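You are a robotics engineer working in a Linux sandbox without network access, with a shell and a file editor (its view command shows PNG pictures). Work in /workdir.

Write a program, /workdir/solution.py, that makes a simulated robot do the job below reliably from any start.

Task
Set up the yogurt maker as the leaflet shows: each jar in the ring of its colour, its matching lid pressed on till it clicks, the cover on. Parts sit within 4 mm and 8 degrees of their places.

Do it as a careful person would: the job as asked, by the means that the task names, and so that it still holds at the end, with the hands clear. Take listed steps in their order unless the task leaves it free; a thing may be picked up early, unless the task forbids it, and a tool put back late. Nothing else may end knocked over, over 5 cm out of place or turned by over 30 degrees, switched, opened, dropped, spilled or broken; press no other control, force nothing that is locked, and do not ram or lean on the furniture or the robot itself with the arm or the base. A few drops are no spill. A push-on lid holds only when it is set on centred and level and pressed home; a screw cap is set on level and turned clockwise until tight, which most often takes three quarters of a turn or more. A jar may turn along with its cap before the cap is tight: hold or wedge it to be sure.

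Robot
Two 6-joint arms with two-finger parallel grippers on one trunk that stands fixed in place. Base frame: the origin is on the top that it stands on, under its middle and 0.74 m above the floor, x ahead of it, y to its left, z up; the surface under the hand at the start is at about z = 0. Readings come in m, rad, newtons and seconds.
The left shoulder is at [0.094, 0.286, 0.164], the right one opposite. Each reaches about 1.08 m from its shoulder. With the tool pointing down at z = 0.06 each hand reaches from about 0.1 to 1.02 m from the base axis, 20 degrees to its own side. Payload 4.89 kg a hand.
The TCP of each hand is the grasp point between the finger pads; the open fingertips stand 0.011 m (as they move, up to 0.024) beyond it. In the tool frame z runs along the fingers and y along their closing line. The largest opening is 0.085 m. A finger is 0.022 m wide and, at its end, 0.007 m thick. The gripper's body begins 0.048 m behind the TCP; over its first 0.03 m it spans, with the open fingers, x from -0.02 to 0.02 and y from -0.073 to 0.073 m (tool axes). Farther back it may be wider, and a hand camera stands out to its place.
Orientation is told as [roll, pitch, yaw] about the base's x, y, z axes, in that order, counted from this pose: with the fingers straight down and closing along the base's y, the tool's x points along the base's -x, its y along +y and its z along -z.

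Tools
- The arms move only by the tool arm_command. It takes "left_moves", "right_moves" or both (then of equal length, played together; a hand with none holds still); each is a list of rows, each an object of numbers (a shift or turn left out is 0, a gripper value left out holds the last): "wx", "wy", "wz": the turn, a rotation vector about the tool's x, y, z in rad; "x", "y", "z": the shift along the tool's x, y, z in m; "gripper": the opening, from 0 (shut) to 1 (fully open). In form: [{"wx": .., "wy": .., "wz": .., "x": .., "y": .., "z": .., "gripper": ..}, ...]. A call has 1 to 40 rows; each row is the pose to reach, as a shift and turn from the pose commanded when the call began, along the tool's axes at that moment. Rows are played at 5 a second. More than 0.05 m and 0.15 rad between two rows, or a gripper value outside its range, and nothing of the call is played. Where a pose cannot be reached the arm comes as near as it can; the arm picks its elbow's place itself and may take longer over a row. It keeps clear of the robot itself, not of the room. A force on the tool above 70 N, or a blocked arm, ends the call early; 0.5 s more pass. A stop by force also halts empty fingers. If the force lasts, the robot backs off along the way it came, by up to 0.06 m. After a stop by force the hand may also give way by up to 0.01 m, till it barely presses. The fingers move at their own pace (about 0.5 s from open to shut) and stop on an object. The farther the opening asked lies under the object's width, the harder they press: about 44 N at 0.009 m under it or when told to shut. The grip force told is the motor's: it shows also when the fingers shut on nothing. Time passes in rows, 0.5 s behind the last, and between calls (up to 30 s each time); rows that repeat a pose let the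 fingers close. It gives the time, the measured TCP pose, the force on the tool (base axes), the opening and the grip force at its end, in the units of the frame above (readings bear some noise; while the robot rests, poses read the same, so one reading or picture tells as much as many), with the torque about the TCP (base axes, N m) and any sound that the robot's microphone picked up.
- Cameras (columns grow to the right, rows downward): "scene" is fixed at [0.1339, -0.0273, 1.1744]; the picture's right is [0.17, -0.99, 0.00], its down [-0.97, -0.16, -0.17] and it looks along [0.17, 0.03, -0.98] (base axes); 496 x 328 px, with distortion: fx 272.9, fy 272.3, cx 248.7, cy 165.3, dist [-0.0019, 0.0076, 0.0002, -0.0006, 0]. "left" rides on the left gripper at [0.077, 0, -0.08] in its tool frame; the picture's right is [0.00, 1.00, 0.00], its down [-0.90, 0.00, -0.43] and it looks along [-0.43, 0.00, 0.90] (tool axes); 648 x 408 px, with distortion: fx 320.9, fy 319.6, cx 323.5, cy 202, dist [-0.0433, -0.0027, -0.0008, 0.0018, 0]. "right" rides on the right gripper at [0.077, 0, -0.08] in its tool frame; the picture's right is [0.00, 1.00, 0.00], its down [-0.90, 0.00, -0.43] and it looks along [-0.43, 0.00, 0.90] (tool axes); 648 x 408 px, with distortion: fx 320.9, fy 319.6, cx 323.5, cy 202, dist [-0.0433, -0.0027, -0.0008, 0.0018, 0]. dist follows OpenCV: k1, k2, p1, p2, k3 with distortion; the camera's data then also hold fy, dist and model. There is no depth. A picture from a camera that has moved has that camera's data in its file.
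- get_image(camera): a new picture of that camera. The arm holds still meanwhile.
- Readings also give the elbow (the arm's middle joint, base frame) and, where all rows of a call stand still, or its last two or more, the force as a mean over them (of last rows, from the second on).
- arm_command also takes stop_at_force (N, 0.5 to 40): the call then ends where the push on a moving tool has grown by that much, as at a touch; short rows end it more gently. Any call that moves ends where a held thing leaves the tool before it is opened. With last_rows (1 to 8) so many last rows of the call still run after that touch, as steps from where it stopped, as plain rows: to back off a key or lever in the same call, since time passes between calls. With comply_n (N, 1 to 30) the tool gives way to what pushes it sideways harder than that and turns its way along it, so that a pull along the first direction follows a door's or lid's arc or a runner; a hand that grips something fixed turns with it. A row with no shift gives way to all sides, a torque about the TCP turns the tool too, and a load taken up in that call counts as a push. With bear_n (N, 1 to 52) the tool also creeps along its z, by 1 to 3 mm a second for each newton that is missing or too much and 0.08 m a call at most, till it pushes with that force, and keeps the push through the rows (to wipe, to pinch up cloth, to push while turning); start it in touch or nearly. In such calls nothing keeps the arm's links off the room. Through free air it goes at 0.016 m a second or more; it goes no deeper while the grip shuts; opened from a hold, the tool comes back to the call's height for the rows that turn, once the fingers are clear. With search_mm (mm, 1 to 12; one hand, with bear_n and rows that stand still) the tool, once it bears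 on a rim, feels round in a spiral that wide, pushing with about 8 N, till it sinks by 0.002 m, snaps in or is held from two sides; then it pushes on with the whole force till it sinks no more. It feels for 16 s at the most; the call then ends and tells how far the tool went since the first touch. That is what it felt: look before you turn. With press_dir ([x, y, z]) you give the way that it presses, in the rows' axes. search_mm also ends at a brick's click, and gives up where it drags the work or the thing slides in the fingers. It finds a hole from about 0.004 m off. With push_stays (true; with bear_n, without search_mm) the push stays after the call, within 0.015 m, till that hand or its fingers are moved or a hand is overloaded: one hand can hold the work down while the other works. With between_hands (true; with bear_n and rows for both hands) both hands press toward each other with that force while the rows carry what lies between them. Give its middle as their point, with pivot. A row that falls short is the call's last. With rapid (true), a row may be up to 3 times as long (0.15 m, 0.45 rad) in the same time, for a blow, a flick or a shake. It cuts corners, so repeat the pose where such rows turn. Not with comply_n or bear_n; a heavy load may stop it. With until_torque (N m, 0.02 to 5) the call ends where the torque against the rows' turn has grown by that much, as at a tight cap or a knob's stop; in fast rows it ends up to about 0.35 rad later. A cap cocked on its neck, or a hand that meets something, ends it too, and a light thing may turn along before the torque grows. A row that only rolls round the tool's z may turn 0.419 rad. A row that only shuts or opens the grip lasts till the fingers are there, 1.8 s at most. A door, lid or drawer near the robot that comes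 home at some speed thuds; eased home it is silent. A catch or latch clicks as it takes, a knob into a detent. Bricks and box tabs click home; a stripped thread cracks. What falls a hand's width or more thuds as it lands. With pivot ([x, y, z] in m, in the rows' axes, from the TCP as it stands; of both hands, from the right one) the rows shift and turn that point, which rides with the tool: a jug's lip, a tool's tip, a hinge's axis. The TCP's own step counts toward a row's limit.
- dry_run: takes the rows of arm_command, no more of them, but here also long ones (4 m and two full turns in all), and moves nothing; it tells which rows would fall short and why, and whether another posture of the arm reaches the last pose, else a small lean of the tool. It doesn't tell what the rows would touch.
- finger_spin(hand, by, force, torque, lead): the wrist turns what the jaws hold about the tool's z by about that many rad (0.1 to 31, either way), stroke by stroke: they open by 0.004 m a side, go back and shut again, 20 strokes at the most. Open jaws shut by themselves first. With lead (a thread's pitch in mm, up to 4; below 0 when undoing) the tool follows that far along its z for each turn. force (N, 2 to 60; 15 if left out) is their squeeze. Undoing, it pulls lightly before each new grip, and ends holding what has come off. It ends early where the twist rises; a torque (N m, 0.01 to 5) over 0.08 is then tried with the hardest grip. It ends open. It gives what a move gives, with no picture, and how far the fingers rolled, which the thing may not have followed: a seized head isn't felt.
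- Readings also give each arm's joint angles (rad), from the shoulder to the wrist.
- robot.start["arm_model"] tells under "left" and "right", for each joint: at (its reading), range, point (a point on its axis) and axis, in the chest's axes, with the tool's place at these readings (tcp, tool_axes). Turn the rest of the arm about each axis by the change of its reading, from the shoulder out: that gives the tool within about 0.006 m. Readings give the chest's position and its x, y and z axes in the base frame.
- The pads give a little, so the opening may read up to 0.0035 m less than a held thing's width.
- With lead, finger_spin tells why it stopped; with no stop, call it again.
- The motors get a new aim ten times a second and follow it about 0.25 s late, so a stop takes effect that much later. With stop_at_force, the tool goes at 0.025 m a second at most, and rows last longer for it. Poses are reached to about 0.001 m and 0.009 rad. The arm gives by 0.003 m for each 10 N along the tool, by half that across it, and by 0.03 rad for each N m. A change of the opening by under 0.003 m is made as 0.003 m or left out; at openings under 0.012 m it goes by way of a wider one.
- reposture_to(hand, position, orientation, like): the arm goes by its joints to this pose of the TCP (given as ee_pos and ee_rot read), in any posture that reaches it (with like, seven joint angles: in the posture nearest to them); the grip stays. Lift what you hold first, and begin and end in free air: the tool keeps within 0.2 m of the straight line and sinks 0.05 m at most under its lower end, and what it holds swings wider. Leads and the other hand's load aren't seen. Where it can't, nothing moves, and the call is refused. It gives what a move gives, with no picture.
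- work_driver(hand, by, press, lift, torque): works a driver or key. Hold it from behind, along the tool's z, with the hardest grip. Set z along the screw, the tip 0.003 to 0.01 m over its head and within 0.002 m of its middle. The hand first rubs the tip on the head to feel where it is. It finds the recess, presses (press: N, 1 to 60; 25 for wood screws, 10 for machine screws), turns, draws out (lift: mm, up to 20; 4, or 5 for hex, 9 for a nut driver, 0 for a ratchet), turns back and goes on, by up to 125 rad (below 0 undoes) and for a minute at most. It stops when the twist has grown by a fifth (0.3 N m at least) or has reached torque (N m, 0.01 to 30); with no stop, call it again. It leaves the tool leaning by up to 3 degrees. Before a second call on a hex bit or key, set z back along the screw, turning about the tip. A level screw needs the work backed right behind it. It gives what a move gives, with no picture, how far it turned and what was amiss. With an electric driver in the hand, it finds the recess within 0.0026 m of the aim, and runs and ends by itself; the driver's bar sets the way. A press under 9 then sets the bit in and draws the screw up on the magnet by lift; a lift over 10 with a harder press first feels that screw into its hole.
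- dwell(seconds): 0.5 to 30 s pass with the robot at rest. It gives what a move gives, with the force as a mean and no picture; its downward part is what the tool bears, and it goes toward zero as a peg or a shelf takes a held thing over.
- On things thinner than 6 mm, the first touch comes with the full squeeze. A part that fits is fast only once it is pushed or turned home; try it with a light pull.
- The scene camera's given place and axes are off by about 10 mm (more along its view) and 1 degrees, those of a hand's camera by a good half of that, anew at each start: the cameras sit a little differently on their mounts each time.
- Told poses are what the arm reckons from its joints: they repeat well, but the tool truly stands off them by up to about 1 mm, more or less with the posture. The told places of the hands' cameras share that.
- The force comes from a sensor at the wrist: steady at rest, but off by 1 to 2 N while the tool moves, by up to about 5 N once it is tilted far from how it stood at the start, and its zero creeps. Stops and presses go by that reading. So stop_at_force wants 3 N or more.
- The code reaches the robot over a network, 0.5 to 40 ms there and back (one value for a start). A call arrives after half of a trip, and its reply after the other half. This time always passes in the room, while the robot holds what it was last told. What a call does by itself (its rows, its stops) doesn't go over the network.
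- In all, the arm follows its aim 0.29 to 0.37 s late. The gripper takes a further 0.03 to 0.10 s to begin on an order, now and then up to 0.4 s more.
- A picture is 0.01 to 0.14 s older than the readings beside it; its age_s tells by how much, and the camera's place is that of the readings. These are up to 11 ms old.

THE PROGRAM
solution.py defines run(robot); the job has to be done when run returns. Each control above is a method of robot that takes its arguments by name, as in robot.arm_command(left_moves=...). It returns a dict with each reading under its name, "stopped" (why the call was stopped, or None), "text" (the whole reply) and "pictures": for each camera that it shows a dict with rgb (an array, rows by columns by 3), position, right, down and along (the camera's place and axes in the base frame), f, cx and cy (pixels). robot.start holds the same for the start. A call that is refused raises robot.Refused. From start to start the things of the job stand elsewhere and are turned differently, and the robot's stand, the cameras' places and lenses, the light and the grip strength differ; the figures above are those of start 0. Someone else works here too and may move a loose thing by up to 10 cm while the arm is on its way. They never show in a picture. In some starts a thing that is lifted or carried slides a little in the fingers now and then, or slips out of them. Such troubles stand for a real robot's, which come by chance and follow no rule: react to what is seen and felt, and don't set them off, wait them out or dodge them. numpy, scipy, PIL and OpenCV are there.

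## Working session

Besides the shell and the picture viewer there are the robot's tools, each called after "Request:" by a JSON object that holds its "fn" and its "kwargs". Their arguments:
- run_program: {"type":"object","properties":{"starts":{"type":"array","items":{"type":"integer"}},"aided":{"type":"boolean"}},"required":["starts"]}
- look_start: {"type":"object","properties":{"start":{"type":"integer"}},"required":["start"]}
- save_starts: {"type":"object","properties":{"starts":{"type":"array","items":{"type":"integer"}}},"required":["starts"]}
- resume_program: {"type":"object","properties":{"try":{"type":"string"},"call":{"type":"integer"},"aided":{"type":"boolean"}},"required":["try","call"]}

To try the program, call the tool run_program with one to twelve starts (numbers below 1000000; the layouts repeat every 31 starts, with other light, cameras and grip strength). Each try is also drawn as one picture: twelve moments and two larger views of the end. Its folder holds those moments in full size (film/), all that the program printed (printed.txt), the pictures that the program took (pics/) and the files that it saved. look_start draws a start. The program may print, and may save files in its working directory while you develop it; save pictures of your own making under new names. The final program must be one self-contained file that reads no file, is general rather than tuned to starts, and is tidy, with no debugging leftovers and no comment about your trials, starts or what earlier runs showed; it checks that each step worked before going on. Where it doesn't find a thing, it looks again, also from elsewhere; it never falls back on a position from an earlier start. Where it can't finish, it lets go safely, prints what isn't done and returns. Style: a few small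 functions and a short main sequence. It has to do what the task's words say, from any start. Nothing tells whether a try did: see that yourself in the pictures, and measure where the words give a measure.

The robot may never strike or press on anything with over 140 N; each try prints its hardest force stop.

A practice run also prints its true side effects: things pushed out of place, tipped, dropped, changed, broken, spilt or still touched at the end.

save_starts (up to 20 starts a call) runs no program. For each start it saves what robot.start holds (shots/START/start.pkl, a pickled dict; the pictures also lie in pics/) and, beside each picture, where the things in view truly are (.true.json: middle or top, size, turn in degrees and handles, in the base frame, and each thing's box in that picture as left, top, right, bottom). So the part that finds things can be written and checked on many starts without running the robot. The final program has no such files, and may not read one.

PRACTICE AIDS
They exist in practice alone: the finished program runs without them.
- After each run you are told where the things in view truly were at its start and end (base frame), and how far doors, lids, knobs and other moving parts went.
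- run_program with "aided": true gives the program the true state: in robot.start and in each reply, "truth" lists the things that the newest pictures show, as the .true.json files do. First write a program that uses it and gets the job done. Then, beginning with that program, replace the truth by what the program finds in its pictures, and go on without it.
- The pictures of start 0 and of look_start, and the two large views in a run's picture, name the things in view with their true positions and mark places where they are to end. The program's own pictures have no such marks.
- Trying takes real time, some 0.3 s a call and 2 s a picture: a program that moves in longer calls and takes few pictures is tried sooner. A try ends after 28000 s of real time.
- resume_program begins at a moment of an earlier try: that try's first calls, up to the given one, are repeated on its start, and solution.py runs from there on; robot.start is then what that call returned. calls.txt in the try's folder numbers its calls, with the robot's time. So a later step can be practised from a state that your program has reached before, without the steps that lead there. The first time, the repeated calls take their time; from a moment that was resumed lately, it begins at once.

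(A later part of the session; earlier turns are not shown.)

View /workdir/dev/a.png

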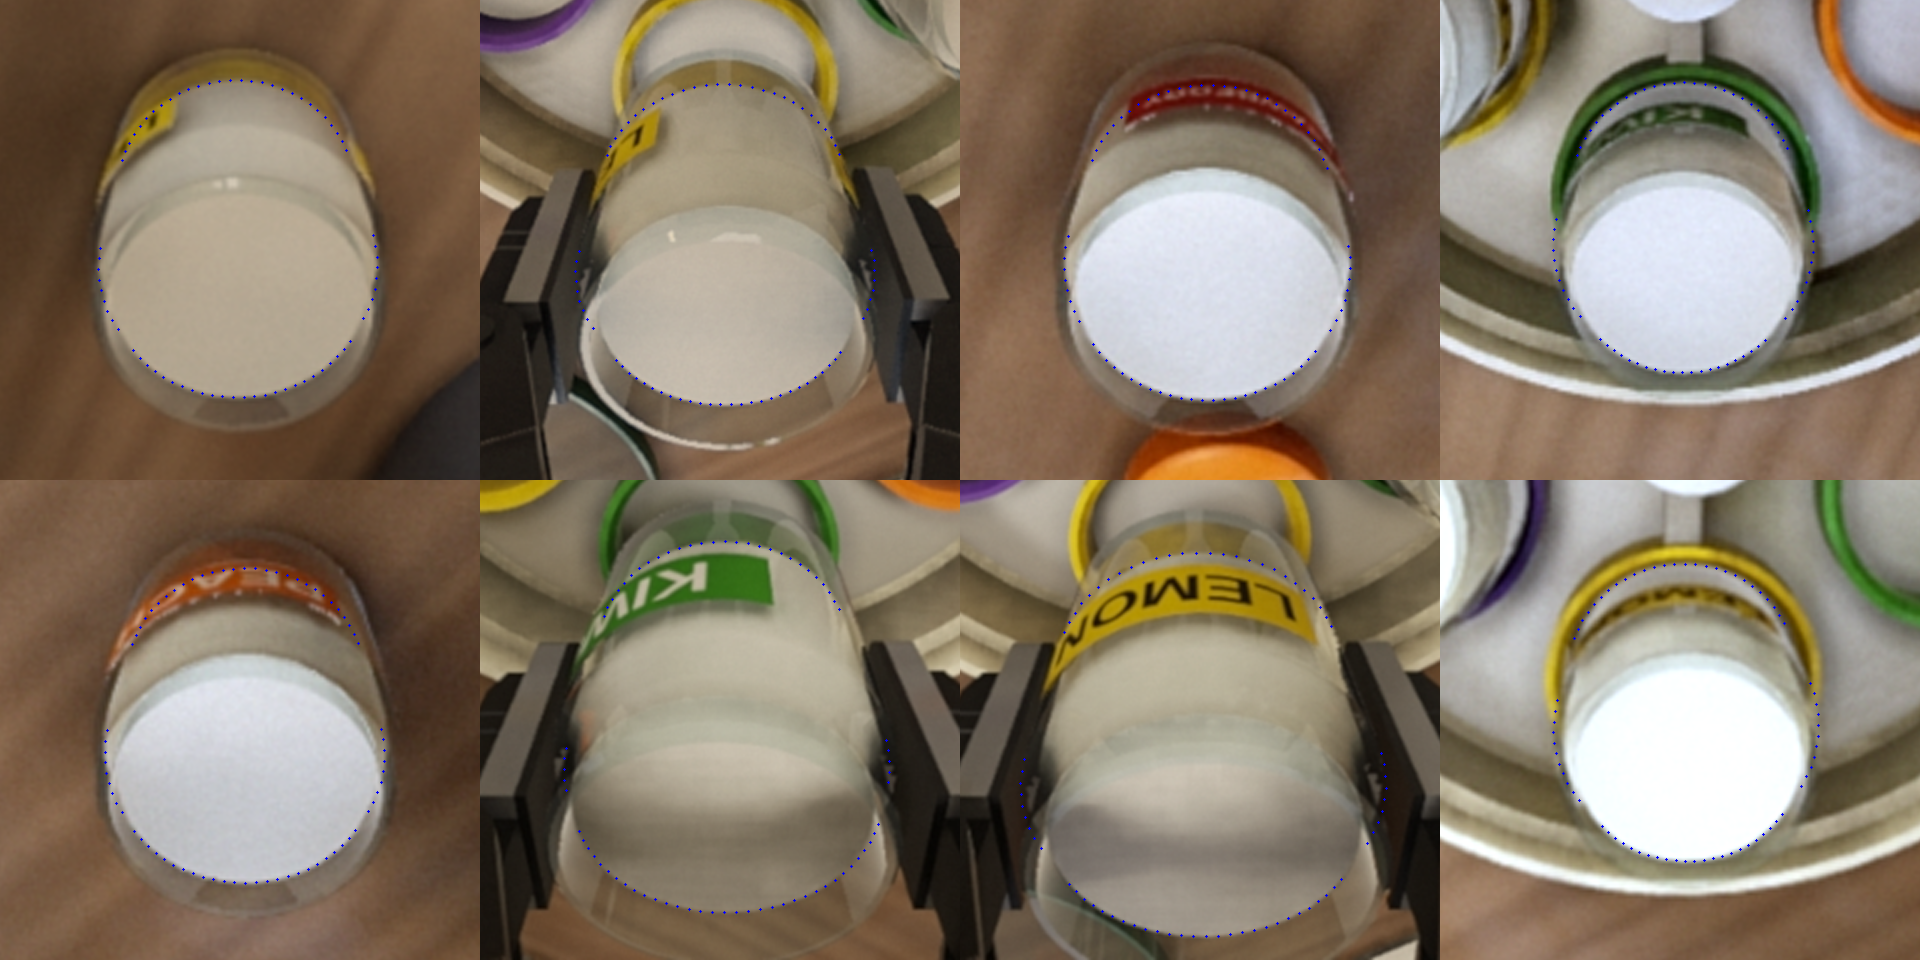

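```bash
cd /workdir; ls; ls dev; cat dev/build.sh; cat dev/p0_head.py dev/p1_view.py
```

```text
dev
pics
runs
shots
solution.py
start0
a.png
b.png
build.sh
c.png
exp1.py
exp2.py
exp3.py
geo.py
lib.py
m0.npy
m1.py
m2.py
mont.py
motion.py
p0_head.py
p1_view.py
p2_things.py
p3_arm.py
p4_job.py
p9_debug.py
scene0.png
scene1.png
scene2.png
scene3.png
st1.py
st2.py
t.py
t1.py
t2.py
t3.py
t4.py
t5.py
t6.py
t7.py
t8.py
t9.py
vis.py
#!/bin/bash
cd /workdir/dev
cat p0_head.py p1_view.py p2_things.py p3_arm.py p4_job.py > ../solution.py
[ "$1" = dev ] && cat p9_debug.py >> ../solution.py
cd /tmp && python3 -c "
import ast;ast.parse(open('/workdir/solution.py').read())" && wc -l /workdir/solution.py
"""Sets up the yogurt maker: carrier into the base, each jar in its ring, each lid snapped on, cover on.

Lengths are in m, angles in rad, in the robot's base frame, whose z = 0 is the table top.
A pose of a hand is [x, y, z, yaw, lean]; a positive lean lifts the hand's camera.
"""
from itertools import product

import cv2
import numpy as np
from scipy.optimize import linear_sum_assignment
from scipy.spatial.transform import Rotation

UP = np.array([0.0, 0.0, 1.0])
FULL_OPENING = 0.085

COLOURS = ["red", "purple", "yellow", "green", "orange"]  # the rings, anticlockwise from the base's label
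FRUITS = ["strawberry", "blueberry", "lemon", "kiwi", "peach"]  # what shows in the jars of these colours
BASE_RADIUS, BASE_HEIGHT, BASE_FLOOR, BASE_LEDGE = 0.1076, 0.058, 0.026, 0.050
RING_SPREAD, RING_OUTER, RING_INNER, RING_HEIGHT = 0.063, 0.031, 0.027, 0.016
YOGURT = [(0.0235, 0.018), (0.0235, 0.052), (0.0211, 0.058)]  # radius and height of the edges of a jar's white filling


class Trouble(Exception):
    """A step went wrong in a way that a fresh look and another attempt may mend."""


class BaseMoved(Trouble):
    pass


# ---------------------------------------------------------------- geometry

def wrap(angle):
    return (angle + np.pi) % (2 * np.pi) - np.pi


def heading(angle):
    return np.stack([np.cos(angle), np.sin(angle), np.zeros_like(angle)], -1)


def ramp(value, low, high):
    return np.clip((value - low) / (high - low), 0, 1)


def apart(a, b):
    return np.hypot(a[..., 0] - b[..., 0], a[..., 1] - b[..., 1])


def tool_axes(yaw, lean=0.0, roll=0.0):
    return Rotation.from_euler("xyz", [roll, lean, yaw]).as_matrix() @ np.diag([-1.0, 1.0, -1.0])


def tip_length(opening):
    return 0.024 - 0.013 * (opening / FULL_OPENING) ** 2.3


# ---------------------------------------------------------------- pictures

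TABLE_COLOUR = np.array([130.0, 100.0, 74.0])
TINTS = {  # hue and its tolerance in degrees, least saturation, least chroma
    "red": (0, 13, 0.45, 25), "orange": (28, 12, 0.66, 55), "yellow": (51, 11, 0.55, 35),
    "green": (100, 25, 0.35, 15), "purple": (275, 35, 0.25, 12), "teal": (160, 45, 0.12, 8),
    "strawberry": (4, 11, 0.5, 12), "peach": (22, 7, 0.62, 20), "lemon": (43, 12, 0.58, 12),
    "kiwi": (84, 33, 0.25, 8), "blueberry": (305, 50, 0.16, 6)}


class Camera:
    """What is learnt of a hand's camera: its shift and turn on the mount, and its white balance."""

    def __init__(self):
        self.mount, self.gain = np.zeros(6), np.ones(3)

    def balance(self, views):
        samples = [view.read(view.picture["rgb"], view.project(TABLE[110:320:2, 100:650:2])) for view in views]
        self.gain = TABLE_COLOUR / np.median(np.vstack([colours[seen] for colours, seen in samples]), 0)

    def calibrate(self, views, base):
        """Finds the mount that puts the base's rim at one place in all views; returns that place and the quality."""
        def model(view, trial):
            self.mount = trial[2:]
            return base.outlines(view, np.r_[trial[:2], 0], 0)
        values, quality = fit(views, model, [*base.foot[:2], *np.zeros(6)], [0.02] * 2 + [0.005] * 3 + [0.012] * 3,
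                              (20, 14, 10, 5, 2.5, 2.5))
        self.mount = values[2:]
        return np.r_[values[:2], 0], quality


class View:
    """One picture of a hand's camera."""

    def __init__(self, camera, picture, point, axes, opening):
        self.camera, self.picture, self.cues = camera, picture, {}
        half, tip = opening / 2 - 0.001, tip_length(opening) + 0.002
        corners = np.array([(x, y, z) for x in (-0.013, 0.013) for y, z in (
            (half, tip), (half + 0.011, tip), (half + 0.018, -0.02), (half + 0.04, -0.045), (half, -0.04))])
        self.fingers = [point + (corners * [1, side, 1]) @ axes.T for side in (1, -1)]

    @property
    def axes(self):
        told = np.array([self.picture[key] for key in ("right", "down", "along")]).T
        return told @ Rotation.from_rotvec(self.camera.mount[3:]).as_matrix()

    @property
    def eye(self):
        return self.picture["position"] + self.axes @ self.camera.mount[:3]

    @property
    def rgb(self):
        return (self.picture["rgb"] * self.camera.gain).astype(np.float32)

    def project(self, points):
        p = self.picture
        local = (points - self.eye) @ self.axes
        x, y = np.moveaxis(local[..., :2] / np.maximum(local[..., 2:], 1e-3), -1, 0)
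        k1, k2, p1, p2, _ = p["dist"]
        r = np.minimum(x * x + y * y, 3)
        bulge = 1 + k1 * r + k2 * r * r
        return np.stack([p["f"] * (x * bulge + 2 * p1 * x * y + p2 * (r + 2 * x * x)) + p["cx"],
                         p["fy"] * (y * bulge + p1 * (r + 2 * y * y) + 2 * p2 * x * y) + p["cy"]], -1)

    def read(self, image, pixels):
        """The image's values at a 2-D array of pixels, and which of them are in sight."""
        pixels = pixels.astype(np.float32)
        free = np.pad(np.ones(np.subtract(image.shape[:2], 4), np.uint8), 2)
        for corners in self.fingers:
            cv2.fillConvexPoly(free, cv2.convexHull(self.project(corners).astype(np.int32)), 0)
        return cv2.remap(image, pixels, None, cv2.INTER_LINEAR), cv2.remap(free, pixels, None, cv2.INTER_NEAREST) > 0

    def cue(self, name):
        """How much each pixel looks "white", "cool" (unlike the wooden table) or like a tint."""
        if name not in self.cues:
            rgb = cv2.GaussianBlur(self.rgb, (0, 0), 0.6)
            if name == "white":
                self.cues[name] = rgb.min(2) / 255
            elif name == "cool":
                self.cues[name] = 2 * (rgb[..., 1] - rgb[..., 0]) / (rgb[..., 1] + rgb[..., 0] + 20)
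            else:
                hue, saturation, value = cv2.split(cv2.cvtColor(rgb, cv2.COLOR_RGB2HSV))
                middle, tolerance, least, chroma = TINTS[name]
                off = np.abs((hue - middle + 180) % 360 - 180)
                self.cues[name] = (ramp(off, 1.2 * tolerance, 0.8 * tolerance) * ramp(saturation, least - 0.06, least + 0.06)
                                   * ramp(saturation * value, 0.6 * chroma, 1.4 * chroma))
        return self.cues[name]


# ---------------------------------------------------------------- finding things roughly

CELL = 0.002
TABLE = np.stack(np.meshgrid(np.arange(-0.12, 0.68, CELL), np.arange(-0.74, 0.78, CELL), [0.0], indexing="ij"), -1)[:, :, 0]


def from_above(view, cue, z):
    return view.read(view.cue(cue), view.project(TABLE + z * UP))


def offsets(radius):
    steps = np.arange(-round(radius / CELL), round(radius / CELL) + 1) * CELL
    x, y = np.meshgrid(steps, steps, indexing="ij")
    return x, y, np.hypot(x, y) + 1e-9


def correlate(image, kernel):
    return cv2.filter2D(image.astype(np.float32), -1, kernel.astype(np.float32), borderType=cv2.BORDER_CONSTANT)


def patch_votes(view, tint, z, inner, outer):
    """For each table cell, how well a disc or ring of this tint fits there, from 0 to 1."""
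    flat, seen = from_above(view, tint, z)
    r = offsets(outer + 0.02)[2]
    body = (r >= inner) & (r <= outer)
    around = (r > outer + 0.008) & (r < outer + 0.02) | (r < inner - 0.008)
    return correlate(flat * seen, body / body.sum() - around / around.sum())


def rim_votes(view, cue, z, radius):
    """For each table cell, along how much of a circle round it the cue falls off outwards, up to 1."""
    flat, seen = from_above(view, cue, z)
    slope_x, slope_y = np.gradient(cv2.GaussianBlur(flat, (0, 0), 0.8))
    weight = cv2.erode(seen.astype(np.uint8), np.ones((5, 5))) / (np.hypot(slope_x, slope_y) + 0.012)
    x, y, r = offsets(radius + 0.004)
    band = np.exp(-((r - radius) / 0.0015) ** 2)
    band /= -band.sum() * r
    return correlate(slope_x * weight, band * x) + correlate(slope_y * weight, band * y)


def peak(votes):
    cell = np.unravel_index(votes.argmax(), votes.shape)
    return TABLE[cell].copy(), votes[cell]


def ring_centres(hub, front):
    return hub + RING_SPREAD * heading(front + np.arange(5) * 2 * np.pi / 5)


def wall(views, cue, foot, radius, heights, angles):
    """The cue on an upright cylinder's wall for each angle, from the views that face it, and its weight."""
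    out = heading(angles)
    points = foot + radius * out + heights[:, None, None] * UP
    total, weights = 0, 0
    for view in views:
        sight = view.eye - points
        distance = np.linalg.norm(sight, axis=2)
        values, seen = view.read(view.cue(cue), view.project(points))
        weight = seen * np.maximum(np.sum(sight * out, 2) / distance - 0.15, 0) / distance ** 2
        total, weights = total + (weight * values).mean(0), weights + weight.mean(0)
    return total / (weights + 1e-6), weights


# ---------------------------------------------------------------- measuring things finely

def outline(view, foot, profile, cue, count=72):
    """The silhouette of an upright round body: points, outward normals and the cue that falls off there.

    profile lists the radius and height of its edges; those of a hole have negative radii.
    """
    out = heading(np.arange(count) * 2 * np.pi / count)
    profile, eye = np.array(profile), view.eye - foot
    outermost = profile[np.argmax((profile[:, :1] - out @ eye) / (eye[2] - profile[:, 1:]), 0)]
    return foot + outermost[:, :1] * out + outermost[:, 1:] * UP, out, cue


def edges(view, points, out, cue, reach):
    """Searches across a contour for where the cue falls off: pixels, their normals, which were found, which in sight.

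    Glare shifts the border of a tint, so the last, short search goes by the change of colour itself.
    """
    pixels = view.project(points)
    along = view.project(points + 1e-3 * np.cross(UP, out)) - pixels
    normal = along[:, ::-1] * [1, -1] / (np.linalg.norm(along, axis=1, keepdims=True) + 1e-9)
    normal *= np.sign(np.sum(normal * (view.project(points + 1e-3 * out) - pixels), 1, keepdims=True))
    steps = np.arange(-reach - 1.5, reach + 1.6, 0.25)
    across = pixels[:, None] + steps[:, None] * normal[:, None]
    values, seen = view.read(view.cue(cue), across)
    if cue in TINTS and reach < 3:
        colours = cv2.GaussianBlur(np.sqrt(view.read(view.rgb, across)[0]), (9, 1), 2.0)
        fall = np.linalg.norm(colours[:, :-8] - colours[:, 8:], axis=2) / 20 * (values.max(1, keepdims=True) > 0.05)
    else:
        values = cv2.GaussianBlur(values, (9, 1), 2.0)
        fall = values[:, :-8] - values[:, 8:]
    best = fall.argmax(1)
    found = seen.all(1) & (best > 0) & (best < fall.shape[1] - 1) & (fall.max(1) > 0.02)
    return pixels + steps[4:-4][best, None] * normal, normal, found, seen.all(1)


def fit(views, model, guess, leeway, reaches=(12, 6, 4, 2.5)):
    """Fits model(view, values), a list of outlines, to the views' edges, searching less far each time.

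    Returns the values and the share of the visible contour that lies on an edge.
    """
    guess, leeway = np.array(guess, float), np.array(leeway)
    values = guess

    def misses(trial):
        return np.concatenate([np.sum((view.project(part[0]) - pixels) * normal, 1)[found]
                               for view, parts in zip(views, marks)
                               for part, (pixels, normal, found, _) in zip(model(view, trial), parts)])

    for reach in reaches:
        marks = [[edges(view, *part, reach) for part in model(view, values)] for view in views]
        for _ in range(4):
            miss = misses(values)
            slopes = np.array([misses(values + step) - miss for step in np.diag(leeway * 1e-5)]) * 1e5
            weighted = slopes / (1 + (4 * miss / reach) ** 2)
            values = values - leeway * np.linalg.solve(weighted @ slopes.T + np.eye(len(guess)),
                                                       weighted @ miss + (values - guess) / leeway)
    visible = sum(mark[3].sum() for parts in marks for mark in parts)
    return values, np.sum(np.abs(misses(values)) < 1.5) / max(visible, 30)
```

```bash
cd /workdir; cat dev/p2_things.py dev/p3_arm.py
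```

```text
# ---------------------------------------------------------------- the parts

class Part:
    """A part, known by foot (the middle of its underside; None while it is not found) and the way that it faces.

    width and grip_height tell how it is held, lead how far it slides into its seat, seat_z where that is.
    """
    radius = height = width = grip_height = lead = seat_z = 0.0

    def __init__(self, colour=""):
        self.name = f"{colour} {type(self).__name__.lower()}".strip()
        self.colour, self.foot, self.front = colour, None, 0.0
        self.placed = self.lying = False
        self.failed_grasps = []

    def posts(self):
        """Upright tubes (x, y, inner radius, outer radius, top) that enclose the part."""
        return [(*self.foot[:2], 0, self.radius, self.foot[2] + self.height)]

    def grudge(self, arm, pose):
        """The extra cost of a grasp that is like one that has failed."""
        return sum(0.4 + 1.5 * (abs(wrap(pose[3] - failed[3])) < 0.6)
                   for failed_arm, failed in self.failed_grasps if failed_arm is arm and apart(pose, failed) < 0.02)

    def measure(self, view, foot, front, z_leeway=1e-6):
        """The foot and front that fit the view best near the given ones, and how well, from 0 to 1."""
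        values, quality = fit([view], lambda view, trial: self.outlines(view, trial[:3], trial[3]),
                              [*foot, front], [0.005, 0.005, z_leeway, 0.1])
        return values[:3], values[3], quality


class Base(Part):
    radius, height = BASE_RADIUS, BASE_HEIGHT

    def posts(self):
        return [(*self.foot[:2], 0.098, self.radius, self.height), (*self.foot[:2], 0, 0.098, BASE_FLOOR)]

    def outlines(self, view, foot, front):
        return [outline(view, foot, [(self.radius, self.height)], "white", 120)]

    def find(self, views):
        votes = sum(cv2.dilate(np.max([rim_votes(view, "white", self.height + error, self.radius)
                                       for error in (-0.016, 0, 0.016)], 0), np.ones((7, 7))) for view in views)
        foot, score = peak(cv2.GaussianBlur(votes, (0, 0), 2))
        self.foot = foot if score > 0.6 else None

    def find_label(self, views):
        """Sets front to the middle of the label on the wall; tells whether the whole label was seen."""
        angles = np.radians(np.arange(0, 360, 0.5))
        green, weights = wall(views, "cool", self.foot, self.radius, np.linspace(0.025, 0.042, 12), angles)
        seen = weights > 0.01
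        off = np.degrees(np.abs(wrap(angles - angles[:, None])))
        match = (off < 23.7) @ (seen * ramp(green - np.median(green), 0.04, 0.15) - 0.4)
        best = match.argmax()
        self.front = angles[best]
        return match[best] > 25 and seen[off[best] < 28].all()


class Carrier(Part):
    radius, height, width, grip_height, lead, seat_z = 0.094, 0.078, 0.024, 0.078, 0.016, BASE_FLOOR

    def posts(self):
        rings = [(x, y, 0, RING_OUTER, z + RING_HEIGHT) for x, y, z in ring_centres(self.foot, self.front)]
        return rings + [(*self.foot[:2], 0, 0.014, self.foot[2] + self.height)]

    def outlines(self, view, foot, front):
        return [outline(view, centre, [(radius, 0), (radius, RING_HEIGHT)], colour, 48)
                for centre, colour in zip(ring_centres(foot, front), COLOURS) for radius in (RING_OUTER, -RING_INNER)]

    def spot(self, views, z=0.0):
        """The likeliest foot and front in these views, with a score up to 1."""
        rings = [np.max([patch_votes(view, colour, z + RING_HEIGHT / 2, 0.026, 0.032) for view in views], 0)
                 for colour in COLOURS]
        spots = []
        for front in np.radians(np.arange(0, 360, 3)):
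            shifts = np.round(ring_centres(0, front)[:, :2] / CELL).astype(int)
            foot, score = peak(sum(np.roll(ring, -shift, (0, 1)) for ring, shift in zip(rings, shifts)))
            spots.append((foot + z * UP, front, score / 3.5))
        return max(spots, key=lambda spot: spot[2])


class Jar(Part):
    """While a jar lies on its side, foot is the point under its middle and front the way that its mouth points."""
    radius, height, width, grip_height, lead, seat_z = 0.026, 0.066, 0.052, 0.045, 0.016, BASE_FLOOR

    @property
    def fruit(self):
        return FRUITS[COLOURS.index(self.colour)]

    def posts(self):
        if not self.lying:
            return super().posts()
        return [(*(self.foot + along * heading(self.front))[:2], 0, 0.03, self.width) for along in (-0.016, 0.016)]

    def outlines(self, view, foot, front):
        if not self.lying:
            return [outline(view, foot, YOGURT, "white")]
        axis, side, middle = heading(front), heading(front + np.pi / 2), foot + self.radius * UP
        turn = np.linspace(-0.9, 0.9, 20)[:, None]
        arch = middle + 0.0235 * (np.sin(turn) * side + np.cos(turn) * UP)
        flank = middle + np.linspace(-0.012, 0.018, 20)[:, None] * axis
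        contours = [(arch - 0.015 * axis, -axis), (flank + 0.0235 * side, side), (flank - 0.0235 * side, -side)]
        return [(points, np.tile(out, (20, 1)), "white") for points, out in contours]

    def spot_lying(self, views):
        """The likeliest foot and front for the jar on its side: a band of fruit beside a white body."""
        x, y, _ = offsets(0.05)
        spots = []
        for view in views:
            fruit, seen = from_above(view, self.fruit, 0.04)
            white = ramp(from_above(view, "white", 0.04)[0], 0.4, 0.55) * seen
            fruit = fruit * seen
            for front in np.radians(np.arange(0, 360, 10)):
                along, across = x * np.cos(front) + y * np.sin(front), np.abs(y * np.cos(front) - x * np.sin(front))
                bottom = (np.abs(along + 0.023) < 0.006) & (across < 0.018)
                body = ((np.abs(along + 0.009) < 0.004) | (np.abs(along - 0.016) < 0.005)) & (across < 0.018)
                around = (np.abs(along) < 0.04) & (across < 0.038) & ((across > 0.029) | (along > 0.034))
                votes = np.minimum(correlate(fruit, bottom / bottom.sum()), correlate(white, body / body.sum()))
                foot, score = peak(votes - correlate(np.maximum(white, fruit), around / around.sum()))
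                spots.append((foot, front, score))
        return max(spots, key=lambda spot: spot[2])


class Lid(Part):
    radius, height, width, grip_height, lead, seat_z = 0.027, 0.014, 0.054, 0.022, 0.011, 0.082

    def outlines(self, view, foot, front):
        return [outline(view, foot, [(self.radius, 0), (self.radius, 0.012)], self.colour)]

    def spot(self, views, z=0.0):
        foot, score = peak(np.max([patch_votes(view, self.colour, z + 0.007, 0, self.radius) for view in views], 0))
        return foot + z * UP, 0.0, score


class Cover(Part):
    radius, height, width, grip_height, lead, seat_z = 0.1027, 0.085, 0.0316, 0.092, 0.009, BASE_LEDGE

    def posts(self):
        x, y, z = self.foot
        return [(x, y, 0, self.radius, z + 0.052), (x, y, 0, 0.09, z + 0.064), (x, y, 0, 0.016, z + self.height)]

    def outlines(self, view, foot, front):
        return [outline(view, foot, [(radius, 0), (radius, high)], "cool") for radius, high in
                ((self.radius, 0.01), (-0.1005, 0.01), (0.1015, 0.0485))]

    def spot(self, views, z=0.0):
        knob = np.max([patch_votes(view, "teal", z + 0.076, 0, self.width / 2) for view in views], 0)
        band = np.max([rim_votes(view, "cool", z + 0.006, self.radius + 0.001) for view in views], 0)
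        foot, score = peak(knob + band)
        return foot + z * UP, 0.0, score / 1.5


def fruit_shown(views, foot):
    """How much of each fruit shows on the wall of a jar that stands at foot."""
    angles = np.radians(np.arange(0, 360, 5))
    shown = [wall(views, fruit, foot, Jar.radius, np.linspace(0.008, 0.042, 16), angles) for fruit in FRUITS]
    return np.array([tint @ weights / (weights.sum() + 1) for tint, weights in shown])


def standing_jars(views, free):
    """The feet of the jars that stand on free table cells, known by the white disc of their yogurt."""
    disc, (radius, z) = offsets(0.016)[2] < 0.016, YOGURT[-1]
    votes = free * np.max([rim_votes(view, "white", z, radius)
                           * correlate(ramp(from_above(view, "white", z)[0], 0.3, 0.42), disc / disc.sum())
                           for view in views], 0)
    feet = []
    while votes.max() > 0.67:
        feet.append(peak(votes)[0])
        votes[apart(TABLE, feet[-1]) < 0.045] = 0
    return feet


# ---------------------------------------------------------------- the arms

UPPER_ARM, FOREARM, SIDE_STEP, WRIST_LINK, HAND_LENGTH, SHOULDER_Z = 0.425, 0.392, 0.134, 0.1, 0.242, 0.164
CAMERA_IN_HAND, LOOKING_DOWN = np.array([0.077, 0, -0.08]), 0.44
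CLEAR_Z = 0.125  # whatever is above this height passes over all the parts


def pose_at(point, yaw, lean=0.0):
    return np.array([*point, wrap(yaw), lean], float)


def raised(pose, z):
    return np.r_[pose[:2], z, pose[3:]]


def clearance(pose, opening, posts, back):
    """The least gap from the hand, as a set of balls, to the posts and to the leaflet that leans away from x = back."""
    tip, half = tip_length(opening), opening / 2
    finger = [(0.007, half + 0.004, tip - 0.004, 0.005), (-0.007, half + 0.004, tip - 0.004, 0.005),
              (0, half + 0.006, tip - 0.025, 0.012), (0, half + 0.012, -0.03, 0.016), (0, 0.055, -0.066, 0.02)]
    body = [(0, 0, -0.085, 0.037), (0, 0, -0.15, 0.045), (0, 0, -0.23, 0.06), (0.08, 0, -0.092, 0.033)]
    balls = np.array(finger + [(x, -y, z, r) for x, y, z, r in finger] + body)
    centres = pose[:3] + balls[:, :3] @ tool_axes(*pose[3:]).T
    distance = apart(centres, posts[:, None])
    beside = np.maximum(np.maximum(distance - posts[:, 3:4], posts[:, 2:3] - distance), 0)
    gaps = np.hypot(beside, np.maximum(centres[:, 2] - posts[:, 4:5], 0)).min(0)
    return (np.minimum(gaps, 0.8 * (back + 0.7 * centres[:, 2] - centres[:, 0])) - balls[:, 3]).min()


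class Arm:
    def __init__(self, robot, name):
        self.robot, self.name, self.camera = robot, name, Camera()
        self.side = 1 if name == "left" else -1
        self.foot = np.array([*robot.start["arm_model"][name]["point"][0][:2], 0.0])
        self.parked, self.heard, self.load = False, "", None
        self.read(robot.start)

    def read(self, reply):
        roll, lean, yaw = reply[self.name + "_ee_rot"]
        self.point, self.axes = np.array(reply[self.name + "_ee_pos"]), tool_axes(yaw, lean, roll)
        self.pose, self.opening = pose_at(self.point, yaw, lean), reply[self.name + "_opening"]
        self.heard += str(reply.get("heard", ""))

    def look(self):
        picture = self.robot.get_image(camera=self.name)["pictures"][self.name]
        return View(self.camera, picture, self.point, self.axes, self.opening)

    def to_polar(self, pose):
        """The pose as the arm has it: pan of the shoulder, reach of the wrist, z, twist of the wrist, lean."""
        wrist = pose[:3] - HAND_LENGTH * tool_axes(*pose[3:])[:, 2] - self.foot
        reach = np.sqrt(max(wrist[0] ** 2 + wrist[1] ** 2 - SIDE_STEP ** 2, 1e-6))
        pan = np.arctan2(wrist[1], wrist[0]) + self.side * np.arctan2(SIDE_STEP, reach)
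        return np.array([pan, reach, pose[2], wrap(pose[3] - pan), pose[4]])

    def from_polar(self, pan, reach, z, twist, lean):
        wrist = self.foot + reach * heading(pan) + SIDE_STEP * heading(pan - self.side * np.pi / 2)
        return raised(pose_at(wrist + HAND_LENGTH * tool_axes(pan + twist, lean)[:, 2], pan + twist, lean), z)

    def ease(self, pose):
        """How far the pose is, roughly in m, from the limits of the arm; below 0 it is beyond them."""
        pan, reach, z, twist, _ = self.to_polar(pose)
        tool = tool_axes(*pose[3:])[:, 2]
        link = np.array([-tool[2], tool @ heading(pan)])
        out, up = [reach, z - HAND_LENGTH * tool[2] - SHOULDER_Z] - WRIST_LINK * link / np.linalg.norm(link)
        span = np.hypot(out, up)
        bend = np.arccos(np.clip((UPPER_ARM ** 2 + span ** 2 - FOREARM ** 2) / (2 * UPPER_ARM * span), -1, 1))
        elbow_y = self.foot[1] + UPPER_ARM * np.sin(np.arctan2(out, up) - bend) * np.sin(pan)
        return min(0.4 * (reach - 0.17), UPPER_ARM + FOREARM - 0.005 - span, 0.68 - abs(elbow_y),
                   0.1 * (2.9 - abs(twist)))

    def between(self, start, goal, t):
        """A pose on the way, which is straight where the arm's own foot allows and never overwinds the wrist."""
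        a, b = self.to_polar(start), self.to_polar(goal)
        x, y, _ = (1 - t) * a[1] * heading(a[0]) + t * b[1] * heading(b[0])
        return self.from_polar(np.arctan2(y, x), max(np.hypot(x, y), min(a[1], b[1], 0.3)), *(a + t * (b - a))[2:])

    def path(self, goals, step, turn):
        """Poses through the goals, no more than this step and turn apart."""
        poses, shares = [self.pose], np.linspace(0, 1, 25)
        for goal in goals:
            start = poses[-1]
            change = np.diff([self.between(start, goal, t) for t in shares], axis=0)
            effort = np.r_[0, np.cumsum(np.maximum(np.linalg.norm(change[:, :3], axis=1) / step,
                                                   np.linalg.norm(wrap(change[:, 3:]), axis=1) / turn))]
            marks = np.linspace(0, effort[-1], int(effort[-1]) + 2)[1:-1]
            poses += [self.between(start, goal, t) for t in np.interp(marks, effort, shares)] + [goal]
        return poses[1:]

    def rows(self, poses, **gripper):
        rows = [np.r_[(pose[:3] - self.point) @ self.axes,
                      Rotation.from_matrix(self.axes.T @ tool_axes(*pose[3:])).as_rotvec()] for pose in poses]
        return {self.name + "_moves": [dict(zip(("x", "y", "z", "wx", "wy", "wz"), row.tolist()), **gripper) for row in rows]}

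    def play(self, poses, opening=None, **options):
        """Goes through the poses, less than half a turn in each call; tells whether nothing stopped the arm."""
        gripper = {} if opening is None else {"gripper": float(np.clip(opening / FULL_OPENING, 0, 1))}
        while poses:
            turned = np.cumsum(np.abs(wrap(np.diff([self.pose[3]] + [pose[3] for pose in poses[:40]]))))
            count = max(1, np.sum(turned < 2.6))
            reply = self.robot.arm_command(**self.rows(poses[:count], **gripper), **options)
            self.read(reply)
            if reply["stopped"] or any("out of reach" in key for key in reply):
                return False
            poses = poses[count:]
        return True

    def move(self, *goals, opening=None, step=0.035, **options):
        return self.play(self.path(goals, step, 0.11) + [goals[-1]], opening, **options)

    def travel(self, goal, opening=FULL_OPENING):
        """Goes quickly, with an empty hand, over the parts to the goal."""
        low = CLEAR_Z + 0.035
        if self.point[2] < low - 0.01:
            self.move(raised(self.pose, low))
        goals = [goal] if goal[2] >= low else [raised(goal, low)] * 2
        arrived = self.play(self.path(goals, 0.08, 0.28) + goals[-1:], opening, rapid=True)
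        return arrived and (goal[2] >= low or self.move(goal))

    def settle(self, goal):
        for _ in range(2):
            if np.linalg.norm(self.point - goal[:3]) > 0.0005:
                self.move(goal)

    def feel_down(self, z, force=6):
        """Sinks slowly towards this height; tells whether it touched something on the way."""
        return not self.move(raised(self.pose, z), step=0.003, stop_at_force=force)

    def press(self, force, rows=3, **options):
        self.play([self.pose] * rows, bear_n=force, press_dir=(-UP @ self.axes).tolist(), **options)

    def grip(self, opening):
        self.play([self.pose] * 2, opening)

    def holds(self, width):
        return width - 0.005 < self.opening < width + 0.003

    def can_reach(self, goal):
        return not any("fall short" in key for key in self.robot.dry_run(**self.rows(self.path([goal], 0.015, 0.1)[:40])))

    def park(self):
        """Stands the arm up and turns it away, so that the other has the whole table."""
        if not self.parked:
            self.travel(self.from_polar(0, 0.2, 0.62, 0, 0))
            self.parked = self.travel(self.from_polar(-self.side * 1.85, 0.2, 0.62, 0, 0))

    def wake(self):
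        if self.parked:
            self.parked = False
            self.travel(self.from_polar(0, 0.2, 0.62, 0, 0))
            self.travel(self.from_polar(-self.side * 0.2, 0.33, 0.38, 0, 0))
```

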